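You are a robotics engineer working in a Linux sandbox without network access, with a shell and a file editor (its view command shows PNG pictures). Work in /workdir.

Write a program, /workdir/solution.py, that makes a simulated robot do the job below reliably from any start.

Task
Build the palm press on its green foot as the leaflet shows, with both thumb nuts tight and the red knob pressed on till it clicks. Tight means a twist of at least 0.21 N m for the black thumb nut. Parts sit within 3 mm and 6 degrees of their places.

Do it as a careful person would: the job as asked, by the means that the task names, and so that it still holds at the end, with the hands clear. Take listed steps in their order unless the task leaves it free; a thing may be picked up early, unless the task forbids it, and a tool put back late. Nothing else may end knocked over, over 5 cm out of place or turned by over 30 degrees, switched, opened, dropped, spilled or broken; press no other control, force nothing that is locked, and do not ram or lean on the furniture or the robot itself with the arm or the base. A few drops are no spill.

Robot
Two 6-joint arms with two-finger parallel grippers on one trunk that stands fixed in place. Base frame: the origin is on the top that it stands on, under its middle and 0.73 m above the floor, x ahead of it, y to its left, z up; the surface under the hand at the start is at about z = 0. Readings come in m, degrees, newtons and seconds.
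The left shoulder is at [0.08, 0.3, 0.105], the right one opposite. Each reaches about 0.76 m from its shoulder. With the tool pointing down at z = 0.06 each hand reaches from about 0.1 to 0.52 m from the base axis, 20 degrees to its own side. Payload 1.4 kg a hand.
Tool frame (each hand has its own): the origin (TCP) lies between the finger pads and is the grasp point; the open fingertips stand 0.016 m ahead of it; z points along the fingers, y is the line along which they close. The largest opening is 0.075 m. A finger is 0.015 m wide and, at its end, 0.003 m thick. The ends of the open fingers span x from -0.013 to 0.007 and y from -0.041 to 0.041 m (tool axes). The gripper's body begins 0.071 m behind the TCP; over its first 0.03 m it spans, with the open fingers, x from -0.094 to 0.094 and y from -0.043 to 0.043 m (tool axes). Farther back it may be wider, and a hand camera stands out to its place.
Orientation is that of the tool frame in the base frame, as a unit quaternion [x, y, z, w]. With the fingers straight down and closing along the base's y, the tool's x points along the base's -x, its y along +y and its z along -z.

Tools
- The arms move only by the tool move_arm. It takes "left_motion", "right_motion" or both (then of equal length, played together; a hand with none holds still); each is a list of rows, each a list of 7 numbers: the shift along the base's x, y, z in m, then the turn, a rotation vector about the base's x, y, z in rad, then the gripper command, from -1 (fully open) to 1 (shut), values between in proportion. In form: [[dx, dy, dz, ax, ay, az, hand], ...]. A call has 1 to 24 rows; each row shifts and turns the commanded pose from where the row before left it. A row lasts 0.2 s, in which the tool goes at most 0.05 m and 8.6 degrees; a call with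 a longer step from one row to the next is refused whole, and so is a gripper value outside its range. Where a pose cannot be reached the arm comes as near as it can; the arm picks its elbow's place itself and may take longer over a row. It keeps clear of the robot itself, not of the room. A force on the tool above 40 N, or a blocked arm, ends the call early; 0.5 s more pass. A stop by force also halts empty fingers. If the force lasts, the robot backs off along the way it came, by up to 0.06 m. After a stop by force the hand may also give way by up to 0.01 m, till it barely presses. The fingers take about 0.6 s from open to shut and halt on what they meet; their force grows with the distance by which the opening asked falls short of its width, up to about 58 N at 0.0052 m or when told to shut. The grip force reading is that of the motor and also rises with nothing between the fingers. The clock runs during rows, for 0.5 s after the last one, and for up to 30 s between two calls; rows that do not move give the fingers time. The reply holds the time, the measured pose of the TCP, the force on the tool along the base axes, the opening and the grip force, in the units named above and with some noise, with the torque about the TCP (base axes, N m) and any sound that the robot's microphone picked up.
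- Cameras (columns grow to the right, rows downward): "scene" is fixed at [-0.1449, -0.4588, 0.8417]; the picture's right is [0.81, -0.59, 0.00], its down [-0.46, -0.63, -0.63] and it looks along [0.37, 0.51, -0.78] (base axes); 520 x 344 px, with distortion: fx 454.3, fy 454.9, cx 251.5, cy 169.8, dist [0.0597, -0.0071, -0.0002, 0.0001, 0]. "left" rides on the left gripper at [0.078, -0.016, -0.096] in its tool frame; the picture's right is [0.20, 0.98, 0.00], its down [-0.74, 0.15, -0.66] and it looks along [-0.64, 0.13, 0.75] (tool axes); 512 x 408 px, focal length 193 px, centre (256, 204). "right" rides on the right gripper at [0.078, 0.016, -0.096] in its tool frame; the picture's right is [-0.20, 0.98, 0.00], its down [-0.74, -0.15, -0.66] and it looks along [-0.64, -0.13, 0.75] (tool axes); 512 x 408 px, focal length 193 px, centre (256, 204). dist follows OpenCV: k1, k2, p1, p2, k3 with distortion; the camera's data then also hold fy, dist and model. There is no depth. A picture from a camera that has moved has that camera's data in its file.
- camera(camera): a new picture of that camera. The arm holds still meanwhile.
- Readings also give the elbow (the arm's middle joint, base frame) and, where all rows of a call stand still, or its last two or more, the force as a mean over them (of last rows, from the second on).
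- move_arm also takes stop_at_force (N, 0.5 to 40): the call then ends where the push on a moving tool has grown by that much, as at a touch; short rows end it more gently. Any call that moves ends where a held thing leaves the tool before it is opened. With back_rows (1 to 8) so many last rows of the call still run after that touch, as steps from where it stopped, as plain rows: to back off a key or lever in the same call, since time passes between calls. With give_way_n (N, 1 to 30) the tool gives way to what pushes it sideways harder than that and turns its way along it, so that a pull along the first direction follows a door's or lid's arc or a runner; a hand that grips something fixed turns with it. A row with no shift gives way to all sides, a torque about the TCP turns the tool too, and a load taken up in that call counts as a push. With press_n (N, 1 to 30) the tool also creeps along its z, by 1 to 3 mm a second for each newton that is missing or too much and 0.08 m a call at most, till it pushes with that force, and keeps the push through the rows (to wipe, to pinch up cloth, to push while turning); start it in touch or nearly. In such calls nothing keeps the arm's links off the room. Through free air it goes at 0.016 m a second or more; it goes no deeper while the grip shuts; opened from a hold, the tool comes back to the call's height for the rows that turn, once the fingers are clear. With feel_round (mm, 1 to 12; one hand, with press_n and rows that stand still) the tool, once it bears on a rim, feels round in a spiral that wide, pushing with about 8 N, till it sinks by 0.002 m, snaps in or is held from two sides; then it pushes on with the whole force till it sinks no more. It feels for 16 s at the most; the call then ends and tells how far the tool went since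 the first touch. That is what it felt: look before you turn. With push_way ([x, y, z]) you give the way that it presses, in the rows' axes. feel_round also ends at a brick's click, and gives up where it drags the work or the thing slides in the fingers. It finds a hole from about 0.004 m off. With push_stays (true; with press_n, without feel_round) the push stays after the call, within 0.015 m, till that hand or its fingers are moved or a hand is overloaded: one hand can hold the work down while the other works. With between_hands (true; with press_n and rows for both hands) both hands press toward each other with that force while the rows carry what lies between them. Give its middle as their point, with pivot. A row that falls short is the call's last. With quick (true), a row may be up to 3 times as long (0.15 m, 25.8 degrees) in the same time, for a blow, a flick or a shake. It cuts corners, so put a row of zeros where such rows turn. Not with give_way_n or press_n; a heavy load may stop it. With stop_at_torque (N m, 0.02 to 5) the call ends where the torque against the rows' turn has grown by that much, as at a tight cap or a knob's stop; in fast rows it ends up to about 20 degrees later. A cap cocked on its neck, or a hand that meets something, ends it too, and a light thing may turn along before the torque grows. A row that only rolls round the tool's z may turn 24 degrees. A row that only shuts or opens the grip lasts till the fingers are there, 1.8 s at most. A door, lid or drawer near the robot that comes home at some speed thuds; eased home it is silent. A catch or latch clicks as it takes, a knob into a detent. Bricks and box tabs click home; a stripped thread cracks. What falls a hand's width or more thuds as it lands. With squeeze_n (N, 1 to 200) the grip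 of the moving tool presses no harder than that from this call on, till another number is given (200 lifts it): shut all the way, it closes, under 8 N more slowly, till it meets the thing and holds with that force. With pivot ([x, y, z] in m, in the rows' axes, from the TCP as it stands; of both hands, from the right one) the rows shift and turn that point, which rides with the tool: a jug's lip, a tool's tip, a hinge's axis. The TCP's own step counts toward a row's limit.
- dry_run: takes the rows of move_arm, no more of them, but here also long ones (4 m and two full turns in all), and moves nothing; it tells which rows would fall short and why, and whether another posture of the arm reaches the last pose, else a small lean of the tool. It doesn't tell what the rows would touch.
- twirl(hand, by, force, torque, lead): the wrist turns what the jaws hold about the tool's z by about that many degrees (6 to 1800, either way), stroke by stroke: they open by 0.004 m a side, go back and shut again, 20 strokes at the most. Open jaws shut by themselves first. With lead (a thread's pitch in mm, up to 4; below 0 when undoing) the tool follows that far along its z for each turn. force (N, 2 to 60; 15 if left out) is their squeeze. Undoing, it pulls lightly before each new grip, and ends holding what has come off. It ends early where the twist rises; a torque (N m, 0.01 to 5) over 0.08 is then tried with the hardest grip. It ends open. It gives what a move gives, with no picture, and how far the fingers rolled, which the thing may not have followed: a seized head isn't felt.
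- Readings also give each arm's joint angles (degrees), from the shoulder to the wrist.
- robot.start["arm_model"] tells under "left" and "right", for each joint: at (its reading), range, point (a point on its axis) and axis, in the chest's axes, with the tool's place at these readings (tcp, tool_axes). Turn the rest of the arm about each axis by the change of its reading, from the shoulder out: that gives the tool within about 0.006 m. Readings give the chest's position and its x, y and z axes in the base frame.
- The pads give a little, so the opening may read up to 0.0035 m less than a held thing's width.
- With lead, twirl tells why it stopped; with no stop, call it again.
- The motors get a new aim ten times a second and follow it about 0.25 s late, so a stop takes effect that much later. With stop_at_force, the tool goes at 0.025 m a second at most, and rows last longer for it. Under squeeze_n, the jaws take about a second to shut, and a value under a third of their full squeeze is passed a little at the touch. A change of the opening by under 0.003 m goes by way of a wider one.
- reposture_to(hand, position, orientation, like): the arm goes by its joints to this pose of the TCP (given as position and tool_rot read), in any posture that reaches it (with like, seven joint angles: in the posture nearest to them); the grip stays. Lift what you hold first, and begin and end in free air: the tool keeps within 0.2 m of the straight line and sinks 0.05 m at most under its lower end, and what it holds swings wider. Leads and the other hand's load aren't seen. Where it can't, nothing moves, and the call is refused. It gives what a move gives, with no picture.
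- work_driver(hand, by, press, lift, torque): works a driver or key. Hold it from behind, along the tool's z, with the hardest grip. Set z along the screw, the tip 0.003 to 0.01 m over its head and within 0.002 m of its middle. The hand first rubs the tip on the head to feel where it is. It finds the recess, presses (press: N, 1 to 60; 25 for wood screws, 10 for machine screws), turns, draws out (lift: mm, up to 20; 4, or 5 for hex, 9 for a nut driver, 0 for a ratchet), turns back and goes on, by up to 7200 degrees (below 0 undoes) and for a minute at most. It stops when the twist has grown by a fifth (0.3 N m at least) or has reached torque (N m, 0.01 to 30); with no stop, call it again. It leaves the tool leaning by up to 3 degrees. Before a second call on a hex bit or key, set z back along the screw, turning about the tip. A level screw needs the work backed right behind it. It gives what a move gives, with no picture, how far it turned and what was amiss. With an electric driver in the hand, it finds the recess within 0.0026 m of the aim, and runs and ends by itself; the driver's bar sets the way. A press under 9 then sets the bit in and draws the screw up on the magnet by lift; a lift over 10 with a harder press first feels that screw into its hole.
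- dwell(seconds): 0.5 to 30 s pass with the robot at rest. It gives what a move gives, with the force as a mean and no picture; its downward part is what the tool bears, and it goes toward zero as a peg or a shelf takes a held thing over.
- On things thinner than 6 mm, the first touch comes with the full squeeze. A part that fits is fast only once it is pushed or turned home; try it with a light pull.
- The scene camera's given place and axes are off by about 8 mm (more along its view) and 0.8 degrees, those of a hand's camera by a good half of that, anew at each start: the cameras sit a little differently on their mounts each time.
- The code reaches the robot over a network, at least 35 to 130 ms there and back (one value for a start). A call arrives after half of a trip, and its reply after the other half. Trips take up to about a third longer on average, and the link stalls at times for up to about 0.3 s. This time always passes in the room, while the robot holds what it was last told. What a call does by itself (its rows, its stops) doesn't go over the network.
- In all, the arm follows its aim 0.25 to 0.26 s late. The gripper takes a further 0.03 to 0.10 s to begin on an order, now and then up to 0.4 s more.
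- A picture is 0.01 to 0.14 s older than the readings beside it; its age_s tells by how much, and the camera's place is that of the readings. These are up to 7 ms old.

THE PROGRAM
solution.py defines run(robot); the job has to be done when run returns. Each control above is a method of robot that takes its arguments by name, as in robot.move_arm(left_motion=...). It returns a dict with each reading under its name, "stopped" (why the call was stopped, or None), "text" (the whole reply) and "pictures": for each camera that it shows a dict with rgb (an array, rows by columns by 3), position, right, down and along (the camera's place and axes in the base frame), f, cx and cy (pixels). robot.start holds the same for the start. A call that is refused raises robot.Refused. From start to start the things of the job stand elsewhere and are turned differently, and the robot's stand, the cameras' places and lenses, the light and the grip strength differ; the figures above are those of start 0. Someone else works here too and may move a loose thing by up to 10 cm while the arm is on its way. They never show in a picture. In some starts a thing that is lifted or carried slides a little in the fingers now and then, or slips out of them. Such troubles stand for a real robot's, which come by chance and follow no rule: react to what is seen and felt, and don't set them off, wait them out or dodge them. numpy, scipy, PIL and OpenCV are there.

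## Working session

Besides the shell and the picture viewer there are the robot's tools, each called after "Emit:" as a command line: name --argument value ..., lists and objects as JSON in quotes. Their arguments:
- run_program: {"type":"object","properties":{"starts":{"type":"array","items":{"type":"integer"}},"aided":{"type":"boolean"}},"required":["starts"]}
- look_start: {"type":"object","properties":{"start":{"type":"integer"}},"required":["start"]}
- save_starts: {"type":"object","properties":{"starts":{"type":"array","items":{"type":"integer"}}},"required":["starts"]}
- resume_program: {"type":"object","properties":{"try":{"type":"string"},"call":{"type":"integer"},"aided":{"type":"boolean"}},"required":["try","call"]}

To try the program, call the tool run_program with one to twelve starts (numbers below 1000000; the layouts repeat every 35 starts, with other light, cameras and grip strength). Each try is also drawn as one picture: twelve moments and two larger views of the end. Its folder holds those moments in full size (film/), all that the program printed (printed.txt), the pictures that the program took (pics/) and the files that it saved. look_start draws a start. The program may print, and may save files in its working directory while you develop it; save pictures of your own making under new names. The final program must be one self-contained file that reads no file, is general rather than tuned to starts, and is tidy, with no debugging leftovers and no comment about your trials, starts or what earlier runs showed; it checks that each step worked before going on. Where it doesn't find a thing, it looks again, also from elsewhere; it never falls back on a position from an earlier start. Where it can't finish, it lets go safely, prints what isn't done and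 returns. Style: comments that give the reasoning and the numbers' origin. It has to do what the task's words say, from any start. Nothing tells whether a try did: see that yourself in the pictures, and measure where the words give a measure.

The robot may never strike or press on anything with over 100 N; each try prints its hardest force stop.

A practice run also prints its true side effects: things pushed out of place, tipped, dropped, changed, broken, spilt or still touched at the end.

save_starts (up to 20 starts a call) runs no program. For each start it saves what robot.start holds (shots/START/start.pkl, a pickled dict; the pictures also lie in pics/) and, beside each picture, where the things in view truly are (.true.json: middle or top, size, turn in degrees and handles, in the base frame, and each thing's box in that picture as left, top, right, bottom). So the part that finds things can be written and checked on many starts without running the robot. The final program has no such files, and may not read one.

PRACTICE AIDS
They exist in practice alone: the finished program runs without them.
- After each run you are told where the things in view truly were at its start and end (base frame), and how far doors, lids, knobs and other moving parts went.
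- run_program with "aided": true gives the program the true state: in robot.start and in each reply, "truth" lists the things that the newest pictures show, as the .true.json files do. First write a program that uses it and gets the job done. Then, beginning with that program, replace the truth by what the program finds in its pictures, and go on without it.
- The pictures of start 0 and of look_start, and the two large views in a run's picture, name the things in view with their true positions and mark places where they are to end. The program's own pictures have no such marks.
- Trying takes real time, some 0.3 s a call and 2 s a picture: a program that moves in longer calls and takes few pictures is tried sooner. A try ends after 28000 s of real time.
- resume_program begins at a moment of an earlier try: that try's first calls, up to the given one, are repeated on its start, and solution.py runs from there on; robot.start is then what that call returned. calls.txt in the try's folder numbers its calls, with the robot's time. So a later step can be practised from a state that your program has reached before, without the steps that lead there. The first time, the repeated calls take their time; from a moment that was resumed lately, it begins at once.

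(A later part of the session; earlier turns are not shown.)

```bash
cd /workdir && cat src/e_calibration.py src/f_search.py
```

```text
# ---------------------------------------------------------------- calibration

def measure_bench_colour(arm, views):
    """Most of what lies just before the robot is bare bench, so the median is its colour."""
    plan, colours = Plan((0.1, -0.4), (0.4, 0.4), 5 * MM), []
    for view in views:
        pixels = plan.pixels(view, 0)
        colours.append(sample(view.rgb, pixels)[sample(view.clear, pixels) > 0])
    arm.bench_colour = np.median(np.vstack(colours), axis=0).astype(np.float32)


def fit_fingers(arm, views):
    """Find the camera on its mount from the outline of the open fingers.

    The fingers are dark and keep still while the background changes, so a bright
    percentile over the views shows them against a plain ground.
    """
    view = views[0]
    image = np.percentile([each.rgb for each in views], 75, axis=0).astype(np.float32)
    image = cv2.GaussianBlur(image, (0, 0), 0.6)
    grey = image.mean(2).astype(np.uint8)
    dark = grey < cv2.threshold(grey, 0, 1, cv2.THRESH_OTSU)[0]
    edges = np.vstack([line_points(*(MM * np.array([start, end]) + (0, view.opening / 2, 0))
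                                   * (1, side, 1), count)
                       for start, end, count in FINGER_OUTLINE for side in (-1, 1)])
    fits = []
    for nearer in (-8 * MM, 0, 8 * MM):
        start = arm.given_mount @ pose(nearer * UP)
        mask = view.outline_mask(hand_pieces(view.opening), start)
        shift = best_shift(dark - 0.5, mask, 45)
        # The middle of a finger is about 0.1 m from the lens.
        start = start @ pose([*(-shift * 0.1 / view.focus), 0])
        fits.append(fit_camera(view, image, (edges[:, :3], edges[:, 3:]), start, ERROR_SPREADS[1],
                               (16, 12, 9, 6, 4, 3, 2, 2)))
    mount, information, support = max(fits, key=lambda fit: fit[2].mean())
    note('fingers', arm.name, support.mean(), step_between(arm.given_mount, mount) / ([MM] * 3 + [DEG] * 3))  #DBG
    arm.finger_fit = mount, information
    arm.errors[1] = step_between(arm.given_mount, mount)


def spot_foot(views):
    """The foot, to within the uncalibrated arms' 3 cm: the one green plate of its size."""
    plan, best, found = Plan((0.0, -0.65), (0.55, 0.65), 4 * MM), 0.55, None
    plate, (x, y) = SHAPES["foot"][0], plan.offsets(0.125)
    for view in views:
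        green = sample(view.colour("green") * view.clear, plan.pixels(view, plate.high))
        for heading in DEG * np.arange(0, 180, 10):
            cos, sin = np.cos(heading), np.sin(heading)
            beyond = np.maximum(abs(x * cos + y * sin) - plate.half_x,
                                abs(y * cos - x * sin) - plate.half_y)
            scores = (mean_under(green, beyond < 0)
                      - mean_under(green, (beyond > 10 * MM) & (beyond < 25 * MM)))
            scores[plan.places[..., 0] > 0.42] = 0  # farther out stands the leaflet's drawing
            if scores.max() > best:
                best, place = scores.max(), plan.places.reshape(-1, 2)[scores.argmax()]
                found = Thing("foot", pose([*place, 0], turn(heading * UP)))
    note('foot', best, found and found.frame[:2])  #DBG
    return found


def match_foot_roughly(view, foot):
    """Measure a camera's pose that may be 40 pixels off, by the foot's green outline."""
    green = view.colour("green")
    plate = Thing("foot", foot.frame)
    plate.solids = plate.solids[:1]
    outline = [plate.edges(view.eye)[0]]
    view.foot_fit = None
    if view.shows(outline[0]).mean() < 0.4:
        return
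    shift = best_shift((green - 0.5) * view.clear, view.outline_mask(outline), 50)
    middle = view.project(foot.place) - view.centre
    expected, seen = np.r_[middle, view.focus], np.r_[middle + shift, view.focus]
    view.frame = view.frame @ pose(axes=turn(np.cross(seen / norm(seen),
                                                      expected / norm(expected))))
    points, tangents = visible_edges(view, plate)
    inside = cv2.erode(view.outline_mask(outline), np.ones((5, 5), np.uint8))
    if len(points):
        rim = sample(inside, view.project(points)[None], cv2.INTER_NEAREST)[0] == 0
        camera, information, support = fit_camera(
            view, 100 * green, (points[rim], tangents[rim]), view.frame,
            [15 * MM] * 3 + [5 * DEG] * 3, (16, 12, 9, 6, 6))
        if support.sum() > 30:  # shadows shift the whole outline, so it counts for a tenth
            view.foot_fit = camera, information / 10


def match_foot(view, foot, others=()):
    """Measure the camera's pose against the foot's edges; keep it if enough of them match."""
    camera, information, support = fit_camera(
        view, view.smooth(), visible_edges(view, foot, others), view.frame,
        [5 * MM] * 3 + [2 * DEG] * 3, (4, 3, 3, 2, 2, 2))
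    good = support.sum() > max(40, 0.3 * len(support))
    view.foot_fit = (camera, information) if good else None


def whitener(information, floor):
    """Turns a pose's error into standard deviations, allowing for a floor of other errors."""
    spread = np.linalg.inv(information + np.eye(6)) + np.diag(np.square(floor))
    return np.linalg.cholesky(np.linalg.inv(spread)).T


def fit_errors(arm, views):
    """Fit the arm's errors to its views of the foot and of its own fingers.

    Returns how many views agree with the result.
    """
    views = [view for view in views if view.foot_fit]
    # The error model leaves about 0.3 mm and 0.08 degrees unexplained.
    scales = [whitener(view.foot_fit[1], [0.3 * MM] * 3 + [0.08 * DEG] * 3) for view in views]
    finger_scale = whitener(arm.finger_fit[1], [0.2 * MM] * 3 + [0.1 * DEG] * 3)

    def misses(scores):
        errors = USUAL_ERRORS + ERROR_SPREADS * scores.reshape(5, 6)
        mount = arm.mount(errors)
        return np.array([finger_scale @ step_between(arm.finger_fit[0], mount)] + [
            scale @ step_between(view.foot_fit[0], arm.tool_at(view.posture, errors) @ mount)
            for view, scale in zip(views, scales)])

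    scores = ((arm.errors - USUAL_ERRORS) / ERROR_SPREADS).ravel()
    for _ in range(3):
        miss = misses(scores)
        slopes = np.array([(misses(scores + 0.01 * unit) - miss).ravel() / 0.01
                           for unit in np.eye(30)]).T
        weights = np.ones(len(miss))
        for _ in range(8):  # reweighting drops a view that has locked onto the wrong edges
            weighted = slopes.T * np.repeat(weights, 6)
            change = -np.linalg.solve(weighted @ slopes + np.eye(30),
                                      weighted @ miss.ravel() + scores)
            left = np.square(miss + (slopes @ change).reshape(-1, 6)).sum(1)
            weights = 1 / (1 + (left / max(15, 2 * np.median(left))) ** 2)
        scores = scores + change
    arm.errors = USUAL_ERRORS + ERROR_SPREADS * scores.reshape(5, 6)
    note('errors', arm.name, left.round(0), 'prior', (scores ** 2).sum())  #DBG
    return int((left[1:] < 25).sum())


def centre_room(arms, foot):
    """Shift and turn the room's frame so that the two bases lie where they should, on average."""
    left, right = (carry(arm.stand(arm.errors), arm.base) for arm in arms)
    axes = turn(np.arctan2(*(left - right)[:2]) * UP)
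    change = pose((arms[0].base + arms[1].base - axes @ (left + right)) * (0.5, 0.5, 0), axes)
    foot.frame = change @ foot.frame
    for arm in arms:
        base = pose(arm.base)
        arm.errors[2] = step_between(base, change @ arm.stand(arm.errors) @ base)


def calibrate(arms, views, foot):
    """Calibrate both arms; returns for each how many of its views bear the result out."""
    own = {arm: [view for view in views if view.arm is arm] for arm in arms}
    for arm in arms:
        fit_fingers(arm, own[arm])
    for match in [match_foot_roughly] * 2 + [match_foot] * 3:
        centre_room(arms, foot)
        for view in views:
            view.follow_calibration()
            match(view, foot)
        agreeing = [fit_errors(arm, own[arm]) for arm in arms]
    for view in views:
        view.follow_calibration()
    return agreeing


def viewpoints(arm, target, count, allowed, avoid=(), lowest=0.175):
    """Joint angles, as unlike as can be, from which the camera has the target in full view."""
    bearing = np.arctan2(*(target - arm.base)[1::-1])
    options = []
    for roll, tilt, lean, height, column in itertools.product(
            DEG * np.arange(-90, 91, 30), DEG * np.array([5, 15, 25, 40]),
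            DEG * np.array([-20, 0, 20]), (lowest, lowest + 0.05), (-0.45, 0, 0.45)):
        axes = hand_axes(bearing, tilt, lean) @ turn(roll * UP)
        camera = pose(height * UP, axes) @ arm.given_mount
        # The fingers fill the picture from just above its middle down; aim above them.
        ray = camera[:3, :3] @ [column, -0.6, 1]
        if ray[2] > -0.6 * norm(ray):
            continue
        spot = camera[:3, 3] + ray * (target[2] - camera[2, 3]) / ray[2]
        tool = pose(target - spot + height * UP, axes)
        joints = arm.joints_for(tool)
        if spare_angle(joints) > DEG and allowed(arm, joints):
            options.append(joints)
    chosen = list(avoid) or options[:1]
    while options and len(chosen) < len(avoid) + count:
        # Roll spans three times the range of the other joints, so it is scaled down.
        gaps = norm((np.array(options)[:, None] - chosen) * (1, 1, 1, 1, 1, 0.4)).min(1)
        chosen.append(options.pop(int(gaps.argmax())))
    return sorted(chosen[len(avoid):], key=lambda joints: joints[5])


# ---------------------------------------------------------------- finding things

def mosaics(views, plan, heights, in_the_way=()):
    """The views' tones laid onto level planes and averaged, steep and near views first.

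    Only what truly lies in a plane comes out sharp in it. Tall pieces in the way are left out.
    """
    sums = np.zeros((len(heights), *plan.places.shape[:2], 4), np.float32)
    for view in views:
        rows, columns = np.indices(view.clear.shape)
        rays = np.dstack([columns - view.centre[0], rows - view.centre[1], view.focus + 0 * rows])
        steep = np.maximum(-rays @ view.frame[2, :3] / norm(rays), 0)
        clear = view.clear > view.outline_mask(in_the_way)
        weight = (clear * steep ** 4 / view.eye[2] ** 2).astype(np.float32)
        weighted = cv2.merge([tone * weight for tone in view.tones()] + [weight])
        lens = np.array([[view.focus, 0, view.centre[0]], [0, view.focus, view.centre[1]], UP])
        for total, height in zip(sums, heights):
            cells = [[0, plan.cell, plan.least[0]], [plan.cell, 0, plan.least[1]], height * UP, UP]
            total += cv2.warpPerspective(weighted, lens @ inverse(view.frame)[:3] @ cells,
                                         total.shape[1::-1],
                                         flags=cv2.INTER_LINEAR | cv2.WARP_INVERSE_MAP)
    return np.moveaxis(sums[..., :3] / (sums[..., 3:] + 1e-3), -1, 1)


def footprint(thing, cell):
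    """A thing near the origin as it is seen from high above: white on black, rows along x."""
    half = int(norm(carry(thing.frame, thing.hull)[:, :2]).max() / cell) + 4
    image = np.zeros((2 * half + 1,) * 2, np.uint8)
    for points in thing.pieces():
        sixteenths = np.rint(16 * (points[:, 1::-1] / cell + half)).astype(np.int32)
        cv2.fillConvexPoly(image, cv2.convexHull(sixteenths), 255, shift=4)
    if thing.kind in ("sleeve", "nut") and thing.looks_round:  # the bore is their clearest mark
        image[np.hypot(*(np.indices(image.shape) - half)) * cell < thing.solids[0].bore] = 0
    return image


def sightings(thing, tones, plan, free):
    """The likeliest poses, by outline and colour, of a thing that is given resting at the origin."""
    field = edge_field(np.dstack(tones) * (70, 140, 210), False)  # hues vary less than brightness
    colour = COLOURS[LOOKS[thing.kind][0]](*tones)
    headings, scores = DEG * np.arange(0, 360, 360 if thing.looks_round else 6), []
    for heading in headings:
        inside = footprint(Thing(thing.kind, spun(pose(), heading) @ thing.frame), plan.cell)
        outline = edge_field(inside[..., None], False)
        along = sum(cv2.filter2D(field[..., i], -1, outline[..., i]) for i in (0, 1))
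        scores.append(along / norm(outline).sum() * mean_under(colour, inside) * free)
    scores = np.array(scores)
    for _ in range(10):
        heading, *cell = np.unravel_index(scores.argmax(), scores.shape)
        place = plan.places[tuple(cell)]
        yield scores.max(), spun(pose([*place, 0]), headings[heading]) @ thing.frame
        scores[(np.cos(headings - headings[heading]) > 0.9)[:, None, None]
               & (norm(plan.places - place) < 15 * MM)] = 0


def leaflet_fronts(shares, plan):
    """For each column of the plan, the x at which the bench gives way to a leaflet."""
    paper = mean_under(shares, np.ones((3, 3))) > 0.5
    paper[plan.places[..., 0] < 0.35] = False  # nearer, what is pale is robot or kit
    paper[-1] = True
    # The median passes over steel parts, which are as pale as paper but narrow.
    fronts = plan.places[paper.argmax(0), 0, 0]
    fronts = median_filter(fronts, int(0.15 / plan.cell), mode="nearest")
    return minimum_filter1d(fronts, int(0.03 / plan.cell))


def best_views(thing, views, others):
    """The five nearest views that show most of a thing."""
    def shows_most(view):
        return len(visible_edges(view, thing, others)[0]) > len(unhidden_edges(view, thing)[0]) / 2

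    return sorted(filter(shows_most, views), key=lambda view: norm(view.eye - thing.place))[:5]


class Bench:
    """The foot, the parts, and all else that the hands have to keep clear of."""

    def __init__(self, views, foot):
        self.foot = foot
        self.parts = [Thing(kind) for kind in (*LOOKS, "sleeve", "nut")]
        self.fixed = [Thing("robot", pose())]
        self.plan = plan = Plan((-0.06, -0.9), (0.66, 0.7), 2 * MM)
        paper, wood = (COLOURS[name](*mosaics(views, plan, [0])[0]) for name in ("paper", "wood"))
        self.fronts = leaflet_fronts(paper, plan)
        walled = paper[abs(plan.places[:, 0, 0] - 0.25) < 0.1].mean(0) > 0.4
        self.wall = plan.places[0, walled & (plan.places[0, :, 1] < -0.42), 1].max(initial=-0.9)
        # Wooden holders: their holes are closed, then all that is as narrow as a part is dropped.
        wood = (wood > 0.5).astype(np.uint8)
        for change, size in ((cv2.MORPH_CLOSE, 22 * MM), (cv2.MORPH_OPEN, 45 * MM)):
            wood = cv2.morphologyEx(wood, change, np.ones((int(size / plan.cell) | 1,) * 2))
        self.to_holders = plan.cell * np.minimum(cv2.distanceTransform(1 - wood, cv2.DIST_L2, 5), 1000)

    def things(self, *but):
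        return [thing for thing in (self.foot, *self.parts)
                if thing.frame is not None and thing not in but]

    def loose(self):
        return [part for part in self.parts if part.frame is not None and not part.fitted]

    def missing(self):
        return [part for part in self.parts if part.frame is None]

    def distance(self, points, *but):
        """How far points are from everything but the named things; beyond 5 cm only roughly."""
        cells = np.rint((points[:, :2] - self.plan.least) / self.plan.cell).astype(int)
        rows, columns = np.clip(cells, 0, np.array(self.plan.places.shape[:2]) - 1).T
        x, y, z = points.T
        gaps = [0.89 * (self.fronts[columns] - x) + 0.45 * z,  # a leaflet leans back by 27 degrees
                y - self.wall - 55 * MM,  # the joints' motors stand out sideways
                np.hypot(self.to_holders[rows, columns], np.maximum(z - 38 * MM, 0)),
                2 * z,  # the bench's height is known best, so half the gap to it will do
                *(thing.distance(points) for thing in self.fixed)]
        gaps = np.min(gaps, axis=0)
        for thing in self.things(*but):
            near = norm(points - thing.place) < thing.reach + 0.05
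            if near.any():
                gaps[near] = np.minimum(gaps[near], thing.distance(points[near]))
        return gaps

    def free_cells(self, plan, height, *but):
        points = np.insert(plan.places.reshape(-1, 2), 2, height, axis=1)
        return (self.distance(points, *but) > 3 * MM).reshape(plan.places.shape[:2]).astype(np.uint8)

    def stopovers(self, part, arms, tilts):
        """Poses for a part on the most open spots that are handy for the arms."""
        plan = Plan((-0.05, -0.7), (0.6, 0.7), 5 * MM)
        low, high = (plan.cell * cv2.distanceTransform(self.free_cells(plan, height, part),
                                                       cv2.DIST_L2, 5) for height in (0.005, 0.07))
        scores = np.minimum(low, 0.06) + np.minimum(high, 0.12)  # the hand is wider at the top
        scores[low < norm(part.hull[:, :2]).max() + 12 * MM] = -np.inf
        x, y = plan.places[..., 0], plan.places[..., 1] - self.foot.place[1]
        scores[(x < 0.1) | (y > 0.22) | (y < -0.32)] = -np.inf  # keep to the kit's own area
        # An arm is freest from 0.22 to 0.38 m off its base.
        strains = [np.maximum(abs(norm(plan.places - arm.base[:2]) - 0.3) - 0.08, 0) for arm in arms]
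        frames = []
        for strain in strains + [np.mean(strains, axis=0)]:
            handy = scores - 0.4 * strain
            if np.isfinite(handy.max()):
                spot = plan.places.reshape(-1, 2)[handy.argmax()]
                scores[norm(plan.places - spot) < 0.04] = -np.inf
                headings = DEG * np.arange(0, 360, 15)
                if tilts[0] > 45:  # laid in line with an arm, it can be tipped up by the wrist
                    way = min((spot - arm.base[:2] for arm in arms), key=norm)
                    headings = np.arctan2(*way[::-1]) + DEG * np.array([0, 15, -15, 180, 165, 195])
                frames += [part.resting([*spot, 0], turn(heading * UP) @ turn([0, tilt * DEG, 0]))
                           for heading in headings for tilt in {*tilts, *np.negative(tilts)}]
        return frames

    def likely_places(self, views, fallen):
        """Sightings of the missing kinds. They stand on the bench, or have fallen and may then
        lie in any way, also on the foot.
        """
        plan = Plan((-0.03, self.foot.place[1] - 0.5), (0.6, self.foot.place[1] + 0.4), 2 * MM)
        floors = {0: self.free_cells(plan, 5 * MM)}
        if fallen:
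            floors[18 * MM] = self.free_cells(plan, 27 * MM) & (
                self.free_cells(plan, 5 * MM, self.foot) > floors[0])
        guesses, heights = [], []
        for kind, floor in itertools.product(sorted({part.kind for part in self.missing()}), floors):
            for tilt in LOOKS[kind][1] if fallen else [0]:
                thing = Thing(kind)
                thing.frame = thing.resting(floor * UP, turn([tilt * DEG, 0, 0]))
                guesses.append((thing, floors[floor]))
                heights.append(floor + LOOKS[kind][1][tilt] * MM)
        tall = [points for thing in self.things() for points in thing.pieces()
                if points[:, 2].max() > 0.05]
        return [(score, Thing(guess.kind, frame))
                for (guess, free), tones in zip(guesses, mosaics(views, plan, heights, tall))
                for score, frame in sightings(guess, tones, plan, free) if score > 0.1]

    def find_missing(self, views, fallen):
        """Give each missing part the best pose that the views bear out, or else a hint."""
        hinted = [(0.4, Thing(part.kind, frame)) for part in self.missing() for frame in part.hints]
        known, checked = self.things(), []
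        for score, thing in hinted + self.likely_places(views, fallen):
            thing.frame, met = locate_resting(thing, best_views(thing, views, known), 7 * MM, known)
            checked.append((score * met, met, thing))
        for score, met, thing in sorted(checked, key=lambda each: -each[0]):
            part = next((part for part in self.missing() if part.kind == thing.kind), None)
            if part and all(norm((other.middle - thing.middle)[:2]) > 18 * MM
                            for other in self.loose()):
                note('sighted', part.kind, thing.middle, thing.frame[2, 2], met, score / (met + 1e-9)) if met > thing.least_met and score > 0.062 or not part.hints else None  #DBG
                # Outline, colour and edges together give chance likenesses 0.055 at most.
                if met > thing.least_met and score > 0.062:
                    part.frame = thing.frame
                part.hints = part.hints or [thing.frame]
```

```bash
cd /workdir && cat src/g_motion.py src/h_grasp.py
```

```text
# ---------------------------------------------------------------- moving about

def reachable_near(arm, tool):
    """Joints for a pose. Where the wrist or the reach run out, the tool swings outward: about
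    the TCP or, close to the base, where the hand would meet the upper arm, about the wrist.
    """
    across = np.cross(tool[:3, 3] - arm.base, UP)
    pivot = carry(tool, -WRIST_TO_TCP * ramp(norm(across), 0.24, 0.16))
    for swing in DEG * np.arange(0, 60, 2):
        joints = arm.joints_for(pose(pivot, turn(across / norm(across) * swing))
                                @ pose(-pivot) @ tool)
        if joints[3] <= HIGHEST[3] and joints[2] >= 28 * DEG:
            break
    return np.clip(joints, LOWEST, HIGHEST)


def straight(arm, start, end, spacing=0.02, swing=7 * DEG):
    """Joint angles along a straight line between two poses."""
    change = step_between(start, end)
    count = int(max(norm(change[:3]) / spacing, norm(change[3:]) / swing)) + 1
    return [reachable_near(arm, blend(start, end, (i + 1) / count)) for i in range(count)]


def sweep(arm, start, end):
    """Poses that lead from one to another round the arm's base, about a row apart.

    The hand turns about the vertical, so that what it carries stays upright, and it turns
    the way round that the roll joint allows.
    """
    offsets = np.array([tool[:3, 3] - arm.base for tool in (start, end)])
    polar = np.c_[norm(offsets[:, :2]), np.arctan2(offsets[:, 1], offsets[:, 0]), offsets[:, 2]]
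    by_joints = (reachable_near(arm, end) - reachable_near(arm, start))[[0, 5]].sum()
    spin = np.arctan2(end[1, 1], end[0, 1]) - np.arctan2(start[1, 1], start[0, 1])
    spin += 2 * np.pi * np.round((by_joints - spin) / (2 * np.pi))
    rest = turn_of(start[:3, :3].T @ turn(-spin * UP) @ end[:3, :3])
    count = int(max(norm(offsets[1] - offsets[0]) / 0.03, np.hypot(spin, norm(rest)) / (7 * DEG)))
    shares = np.linspace(0, 1, count + 2)[1:]
    return [pose(arm.base + (out * np.cos(bearing), out * np.sin(bearing), up),
                 turn(share * spin * UP) @ start[:3, :3] @ turn(share * rest))
            for share, (out, bearing, up) in zip(shares, np.linspace(*polar, count + 2)[1:])]


def route(arm, stops, height, least_height=None):
    """Joint angles that lead up, along some stops at a height, and down to the last of them.

    Given the least height for any pose, the route rises and sinks once, and no more than it must.
    """
    tops = [raised(tool, max(0, height - tool[2, 3])) for tool in stops]
    tools = tops[:1] + [tool for pair in zip(tops, tops[1:]) for tool in sweep(arm, *pair)]
    if least_height:
        needs = maximum_filter1d([least_height(tool) for tool in tools], 3)
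        needs = np.minimum(np.maximum.accumulate(needs), np.maximum.accumulate(needs[::-1])[::-1])
        tools = [raised(tool, need - tool[2, 3]) for tool, need in zip(tools, needs)]
    tools = [stops[0], *tools, stops[-1]]
    return [joints for pair in zip(tools, tools[1:]) if not np.allclose(*pair)
            for joints in straight(arm, *pair, 0.02 if arm.held else 0.04, 7.5 * DEG)]


def point_slopes(arm, point):
    """How a point of the tool frame shifts with each joint's turn."""
    tool, points, ways = chain(arm.base, arm.joints + arm.errors[0])
    return np.cross(ways, carry(tool, point) - points).T


def drive(arm, path, rest=0, learn=False, push=0.0):
    """Take the joints along a path, each aim lying ahead by what its friction holds back.

    Two rows of rest let the lag die away. In free air, what is then still missing can be
    learnt for the next move. A push adds the strain that presses the pads down that hard.
    """
    passed = turned_at = arm.joints
    sides, aims = np.zeros(6), []
    strain = -push * point_slopes(arm, PAD)[2] / STIFFNESS
    for joints in path + path[-1:] * rest:
        moving = abs(joints - passed) > 0.04 * DEG
        new_sides = np.where(moving, np.sign(joints - passed), sides)
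        turned_at = np.where(new_sides != sides, passed, turned_at)
        passed, sides = np.where(moving, joints, passed), new_sides
        aims.append(joints + arm.lead(joints, sides) + strain)
    arm.target = path[-1]
    arm.send(arm.rows_through(aims))
    if learn:  # joints move in jerks of about 0.3 degrees, so shorter moves tell nothing
        missing = np.clip(arm.target - arm.joints, -0.5 * DEG, 0.5 * DEG)
        missing *= abs(passed - turned_at) > 0.35 * DEG
        arm.trims += 0.3 * missing * [sides > 0, sides < 0]


def glide(arm, tool, speed=0.05, **options):
    """Go straight to a pose, at a speed in m/s."""
    drive(arm, straight(arm, arm.tool_for(arm.joints), tool, 0.2 * speed, 3 * DEG), **options)


def home_in(arm, point, place, within):
    """Nudge a point of the tool frame to a place; its height counts least.

    Each joint that moves adds its own jerk, so as few as possible do: the wrist's two light
    ones (with a level hand, the elbow for its pitch), and the shoulder only for the height.
    """
    weights = np.array([1, 1, 0.3])
    for count in range(12):
        miss = place - carry(arm.tool, point)
        if norm(miss * weights) < within + 0.06 * MM * count:
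            note('homed', count, miss / MM)  #DBG
            return
        if count > 2 and norm(miss) > 6 * MM:
            break
        slopes, change = point_slopes(arm, point), np.zeros(6)
        used = [1, 3 if abs(slopes[2, 3]) < 0.75 * norm(slopes[:, 3]) else 2, 4]
        if abs(np.linalg.solve(slopes[:, used], miss)[0] * slopes[2, 1]) < MM:
            used = used[1:]
        change[used] = np.linalg.pinv(weights[:, None] * slopes[:, used]) @ (weights * miss)
        change = np.clip(change, -2 * DEG, 2 * DEG) * (abs(change) > 0.07 * DEG)
        drive(arm, [arm.joints + change], rest=2, learn=True)
        note('  nudge', miss / MM, change / DEG, (arm.target - arm.joints) / DEG)  #DBG
    note('not homed', miss / MM, arm.trims / DEG)  #DBG
    if norm(place - carry(arm.tool, point)) > 3.5 * MM:
        raise Failed(f"the {arm.name} hand does not get where it is sent")


def set_opening(arm, opening, rows=3, **options):
    arm.grip = float(np.clip(1 - 2 * opening / WIDEST, -1, 1))
    arm.send([arm.aim] * rows, **options)


def link_gap(bench, arm, joints, *but):
    """How near the wrist and the forearm, some 35 mm in radius, come to anything."""
    elbow, pitch, swing = carry(arm.stand(arm.errors), chain(arm.base, joints + arm.errors[0])[1][2:5])
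    points = np.vstack([np.linspace(elbow, pitch, 12), np.linspace(pitch, swing, 4)])
    return bench.distance(points, *but).min() - 35 * MM


def clearance(bench, arm, joints):
    """How near the arm, its hand and its load would come to anything at these joint angles."""
    points = hand_surface(round(arm.opening, 2))
    if arm.held:
        points = np.vstack([points, carry(arm.in_hand, arm.held.hull)])
    return min(bench.distance(carry(arm.tool_for(joints), points), arm.held).min(),
               link_gap(bench, arm, joints, arm.held))


def at_middle(arm, tool):
    """The tool's pose swung round the arm's base to the open space between mast and leaflet."""
    bearing = -30 * DEG * arm.side
    swing = bearing - np.arctan2(*(tool[:3, 3] - arm.base)[1::-1])
    place = arm.base * (1, 1, 0) + turn(bearing * UP) @ [0.23, 0, 0]
    return pose(place, turn(swing * UP) @ tool[:3, :3])


def safety(bench, arm, path):
    """The share of the wanted clearance that a path keeps: 20 mm, or less near a tight end."""
    gaps = np.array([clearance(bench, arm, joints) for joints in path])
    places = np.array([chain(arm.base, joints)[0][:2, 3] for joints in path])
    wanted = np.minimum(0.02, np.minimum(*(gaps[end] - MM + 0.2 * norm(places - places[end])
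                                           for end in (0, -1))))
    return 1 - (np.maximum(wanted - gaps, 0) / np.maximum(wanted, 4 * MM)).max()


def guard_allows(arm, tool):
    """Whether the robot lets the arm come down into a pose; it is barred if not."""
    if arm.can_follow(route(arm, [arm.goal, at_middle(arm, tool), tool], 0.17)):
        return True
    arm.barred += 2 * [arm.joints_for(tool)]
    note('guard refuses', tool[:3, 3])  #DBG
    return False


def find_way(bench, arm, end):
    """A path to a pose: direct if that is clear, else higher or by the middle.

    The empty hand goes over everything. A part is carried low, where a fall does least harm.
    """
    start = arm.goal
    if norm((end - start)[:2, 3]) < 10 * MM and norm(turn_of(inverse(start) @ end)) < 15 * DEG:
        return straight(arm, start, end, 0.01)
    load = carry(arm.in_hand, arm.held.hull) if arm.held else np.zeros((1, 3))
    hanging = max(-(load @ np.array([start[2, :3], end[2, :3]]).T).min(), 16 * MM)
    over_all = hanging + 0.025 + max(thing.top for thing in bench.things(arm.held))

    def least_height(tool):
        for height in np.arange(hanging + 0.045, over_all, 0.015):  # holders are 38 mm high
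            if clearance(bench, arm, reachable_near(arm, raised(tool, height - tool[2, 3]))) > 0.021:
                return height
        return over_all

    levels = [(over_all + more, None) for more in (0, 0.05, 0.1)]
    if arm.held:
        levels.insert(0, (over_all, least_height))
    best = 0.3, None
    for level, detour in itertools.product(levels, (False, True)):
        middles = [at_middle(arm, tool) for tool in (start, end) if detour]
        path = route(arm, [start, *middles, end], *level)
        share = safety(bench, arm, [arm.target] + path)
        if share > best[0] and arm.can_follow(path):
            best = share, path
            if share > 0.8:
                break
    note('travel', arm.name, end[:3, 3], 'safety', best[0], len(best[1] or []), levels.index(level), detour)  #DBG
    return best[1]


def travel(bench, arm, end, **options):
    way = find_way(bench, arm, end)
    if way is None:
        raise Failed(f"the {arm.name} arm has no clear way")
    drive(arm, way, **options)


# ---------------------------------------------------------------- choosing a grasp

Handling = collections.namedtuple("Handling", "width heights home entry approach")
Hold = collections.namedtuple("Hold", "in_hand width")
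Grasp = collections.namedtuple("Grasp", "merit part arm hold lift put")

# For each part in mm: its width where it is gripped; heights on it for the pads, best first;
# and the heights of its underside where it belongs, where it meets its seat on the way down,
# and where it is clear of all that stands round the seat.
HANDLING = {kind: Handling(*(MM * np.array(size) for size in sizes)) for kind, sizes in {
    "die": (26, [23, 12, 4], 10, 18, 25),
    "sleeve": (22, [50, 66], 18, 123, 130),
    "bridge": (36, [14, 18], 93, 123, 130),
    "nut": (30, [15, 18, 11, 0], 116.5, 123, 130),
    "spring": (23, [19, 29], 109, 117, 124),
    "ram": (28, [86], 57, 117, 146),
    "knob": (42, [21, 26, 17], 147, 158, 165)}.items()}
BRIDGE_HOLDS = MM * np.array([0, -25, 25, -50, 50])  # along its length
SPARE, RELEASE = 14 * MM, 8 * MM  # the opening beyond a part's width, to take it and to let go
# At about 15 degrees the pads lie under the wrist, which then bears a push best.
BEST_TILT = 15 * DEG
# Tilts at which a part may be let go on the bench, best first. Squat ones right themselves.
STOPOVER_TILTS = {"die": [[0], [15, 30], [78, 90, 102, 114]], "nut": [[0], [12, 24], [82, 93, 104]],
                  "knob": [[0], [14], [60, 75], [90, 100]], "spring": [[0], [10, 20], [90]],
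                  "sleeve": [[0], [90]], "ram": [[0], [84]], "bridge": [[0]]}
STROKE_STEP = 7.5 * DEG  # what one row turns a nut by


def holding(spot, tilt):
    """A part's pose in the tool frame. The hand tilts about the line between the pads."""
    axes = hand_axes(0, tilt)
    return inverse(pose(spot - axes @ PAD, axes))


def possible_holds(part, squared):
    """Ways to hold a part, each with a liking from 0 to 1, best first."""
    sizes, tilts = HANDLING[part.kind], DEG * np.arange(-40, 61, 10)
    spots = BRIDGE_HOLDS if part.kind == "bridge" else [0]
    if not part.upright:
        fallen = np.arccos(np.clip(part.frame[2, 2], -1, 1))
        tilts = {round((way * fallen + tilt + np.pi) % (2 * np.pi) - np.pi, 3)
                 for way in (-1, 1) for tilt in DEG * np.arange(-42, 61, 6)}
        spots = (-4 * MM, 4 * MM)  # above the axis, for the fingertips to clear the bench
    holds = [((1 - 0.12 * rank - 6 * abs(x)) * (0.3 + 0.7 * np.exp(-abs(tilt - BEST_TILT) / 3)),
              Hold(holding([x, 0, height], tilt), sizes.width))
             for rank, height in enumerate(sizes.heights) for tilt in tilts for x in spots]
    if part.kind == "bridge" and not squared:  # its round bushing can be taken from any side
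        holds += [(0.6, Hold(spun(holding(28 * MM * UP, tilt * DEG), heading * DEG), 18 * MM))
                  for tilt in (0, 10, -10) for heading in range(30, 151, 20)]
    if part.kind in ("die", "nut") and not (squared or part.looks_round):
        # One that has rolled against something can still be taken by its flat faces.
        on_edge = pose(axes=np.eye(3)[[1, 2, 0]]) @ pose(-part.height / 2 * UP)
        holds += [(0.6, Hold(holding(4 * MM * UP, tilt * DEG) @ on_edge, round(part.height, 3)))
                  for tilt in (15, 0, -15, 30)]
    return sorted(holds, key=lambda each: -each[0])


def look_alikes(part, frame):
    """The poses of a part that cannot be told from this one."""
    frames = [spun(frame, angle * DEG) for angle in range(0, 360, 10)]
    if abs(frame[2, 2]) < 0.9:  # of a lying part's turns, only those keep the fingers level
        frames = [spun(frame, np.arctan2(frame[2, 1], frame[2, 0]) + half) for half in (0, np.pi)]
        if part.kind in ("sleeve", "spring"):
            frames += [each @ pose(part.height * UP, turn([np.pi, 0, 0])) for each in frames]
    return frames[::18] if part.kind == "bridge" else frames


@functools.lru_cache(maxsize=None)
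def hand_round(width, spare):
    """Points on the hand, open round a part and shut on it, and their distance from the pads."""
    shut = hand_surface(width)
    points = np.vstack([hand_surface(width + spare),
                        shut[(shut[:, 2] < -15 * MM) & (shut[:, 2] > -58 * MM)]])
    return points, norm(points - PAD)


def hand_room(bench, part, tool, width, spare):
    """The room for the hand at a part: 0 is none, 1 is ample.

    Errors of angle count the more, the farther a point of the hand is from the pads.
    """
    hand, far = hand_round(width, spare)
    gaps = bench.distance(carry(tool, hand), part)
    return ((gaps - 0.5 * MM - 0.02 * far) / (2.5 * MM + 0.09 * far)).min()


def best_pose(bench, arm, part, frames, hold, rise, spare, least):
    """Of some poses, the best to hold a part in, and up to a height above it.

    Returns (merit, pose). A merit of 1 means ample room for hand and joints; what does not
    beat the least one is passed over.
    """
    hand, options = hand_round(hold.width, spare)[0], []
    for frame in frames:
        tool = frame @ inverse(hold.in_hand)
        if (hand @ tool[2, :3]).min() + tool[2, 3] < 0:
            continue
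        low, high = arm.joints_for(tool), arm.joints_for(raised(tool, rise))
        reach = min(spare_angle(low), spare_angle(high)) / (6 * DEG) + 0.2
        ease = 1 - 0.03 * abs(low[5]) - 0.1 * abs(low[4])
        failures = sum(abs(low - joints).max() < 12 * DEG for joints in arm.barred)
        options.append((min(reach, ease) * 0.3 ** failures, frame, tool, low))
    best = 0, None
    for bound, frame, tool, low in sorted(options, key=lambda option: -option[0]):
        if bound <= max(best[0], least):
            break
        room = hand_room(bench, part, tool, hold.width, spare)
        if room > 0:
            room = min(room, link_gap(bench, arm, low, part) / 0.02)
        merit = bound * min(1, np.tanh(1.5 * room) / 0.9)
        if merit > max(best[0], least):
            best = merit, frame
    return best


def choose_grasp(bench, arms, part, goals, rise, squared=False):
    """The grasp that best serves both to lift a part and to lower it into one of some poses."""
    best = Grasp(0, part, None, None, None, None)
    for (liking, hold), arm in itertools.product(possible_holds(part, squared), arms):
        if liking <= best.merit:
            break
        up, lift = best_pose(bench, arm, part, look_alikes(part, part.frame), hold, 0.03,
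                             SPARE, best.merit / liking)
        if up:
            down, put = best_pose(bench, arm, part, goals, hold, rise, RELEASE,
                                  best.merit / liking / up)
            if down:
                best = Grasp(liking * up * down, part, arm, hold, lift, put)
    return best


def grasp_for_seat(bench, arms, part, seat):
    sizes = HANDLING[part.kind]
    return choose_grasp(bench, arms, part, look_alikes(part, seat), sizes.approach - sizes.home,
                        squared=True)


def grasp_for_stopover(bench, arms, part):
    """A grasp to stand a part on open bench. If a fallen one can't be, it is laid there."""
    for tilts in STOPOVER_TILTS[part.kind]:
        grasp = choose_grasp(bench, arms, part, bench.stopovers(part, arms, tilts), 0.03)
        if grasp.merit or part.upright:
            break
    return grasp


def own_move(bench, arms, parts, seat):
    """The best move of one of the parts toward a seat, its worth, and whether it ends there."""
    direct = max((grasp_for_seat(bench, arms, part, seat) for part in parts),
                 key=lambda grasp: grasp.merit)
    part, frame = direct.part, direct.part.frame
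    share = 0.2 if part.kind == "ram" else 0.5  # a detour is a risk, the more with the tall ram
    if direct.merit < share / 2:
        grasp = grasp_for_stopover(bench, arms, part)
        worth = share * grasp.merit
        if worth > direct.merit and part.upright:
            part.frame = grasp.put
            worth = min(worth, share * grasp_for_seat(bench, arms, part, seat).merit)
            part.frame = frame
        if worth > direct.merit:
            return grasp, worth, False
    return direct, direct.merit, True


def next_grasp(bench, arms, parts, seat):
    """What to move next to get one of the parts onto its seat, and whether it goes right there.

    If no grasp serves well at both ends, the part or one in its way is first set down elsewhere.
    """
    best, worth, direct = own_move(bench, arms, parts, seat)
    ends = np.array([best.part.place[:2], seat[:2, 3]])
    away = {part: norm(part.place[:2] - ends).min() for part in bench.loose()}
    for other in sorted(away, key=away.get)[1:]:
        if worth > 0.15 or away[other] > 0.18:
            break
        grasp, frame = grasp_for_stopover(bench, arms, other), other.frame
        share = 0.2 if other.kind == "ram" else 0.5
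        if share * grasp.merit > worth:
            other.frame = grasp.put
            then = share * min(grasp.merit, own_move(bench, arms, parts, seat)[1])
            other.frame = frame
            if then > worth:
                best, worth, direct = grasp, then, False
    if worth == 0:
        raise Hopeless(f"no hand can get at the {parts[0].kind}")
    return best, direct


def press_would_hide(bench, arms, part):
    """Whether a part that is at hand now would be hard to get at beside the finished press."""
    def ease():
        return choose_grasp(bench, arms, part, look_alikes(part, part.frame), 0.03).merit

    bench.fixed.append(Thing("press", bench.foot.frame))
    later = ease()
    bench.fixed.pop()
    return later < 0.15 and ease() > max(3 * later, 0.08)


def choose_stroke(bench, arms, nut, sinking):
    """The arm and the tool's poses for the longest clockwise stroke about a nut's axis."""
    best, sizes = (0, None, []), HANDLING["nut"]
    for arm, tilt in itertools.product(arms, DEG * np.arange(0, 31, 5)):
        def possible(tool, arm=arm):
            joints = arm.joints_for(tool)
            return (spare_angle(joints) > 0 and link_gap(bench, arm, joints) > 0.015
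                    and hand_room(bench, nut, raised(tool, -sinking), sizes.width, SPARE) > 0.25)

        bearing = np.arctan2(*(nut.place - arm.base)[1::-1])
        on_nut = inverse(holding(sizes.heights[0] * UP, tilt))
        tools = [spun(pose(nut.place), bearing - count * STROKE_STEP) @ on_nut
                 for count in range(-18, 19)]
        for good, stroke in itertools.groupby(tools, possible):
            stroke = list(stroke)
            merit = good * len(stroke) * (1 - tilt)  # an upright hand has more pad on the nut
            if merit > best[0]:
                best = merit, arm, stroke
    return best[1:]
```

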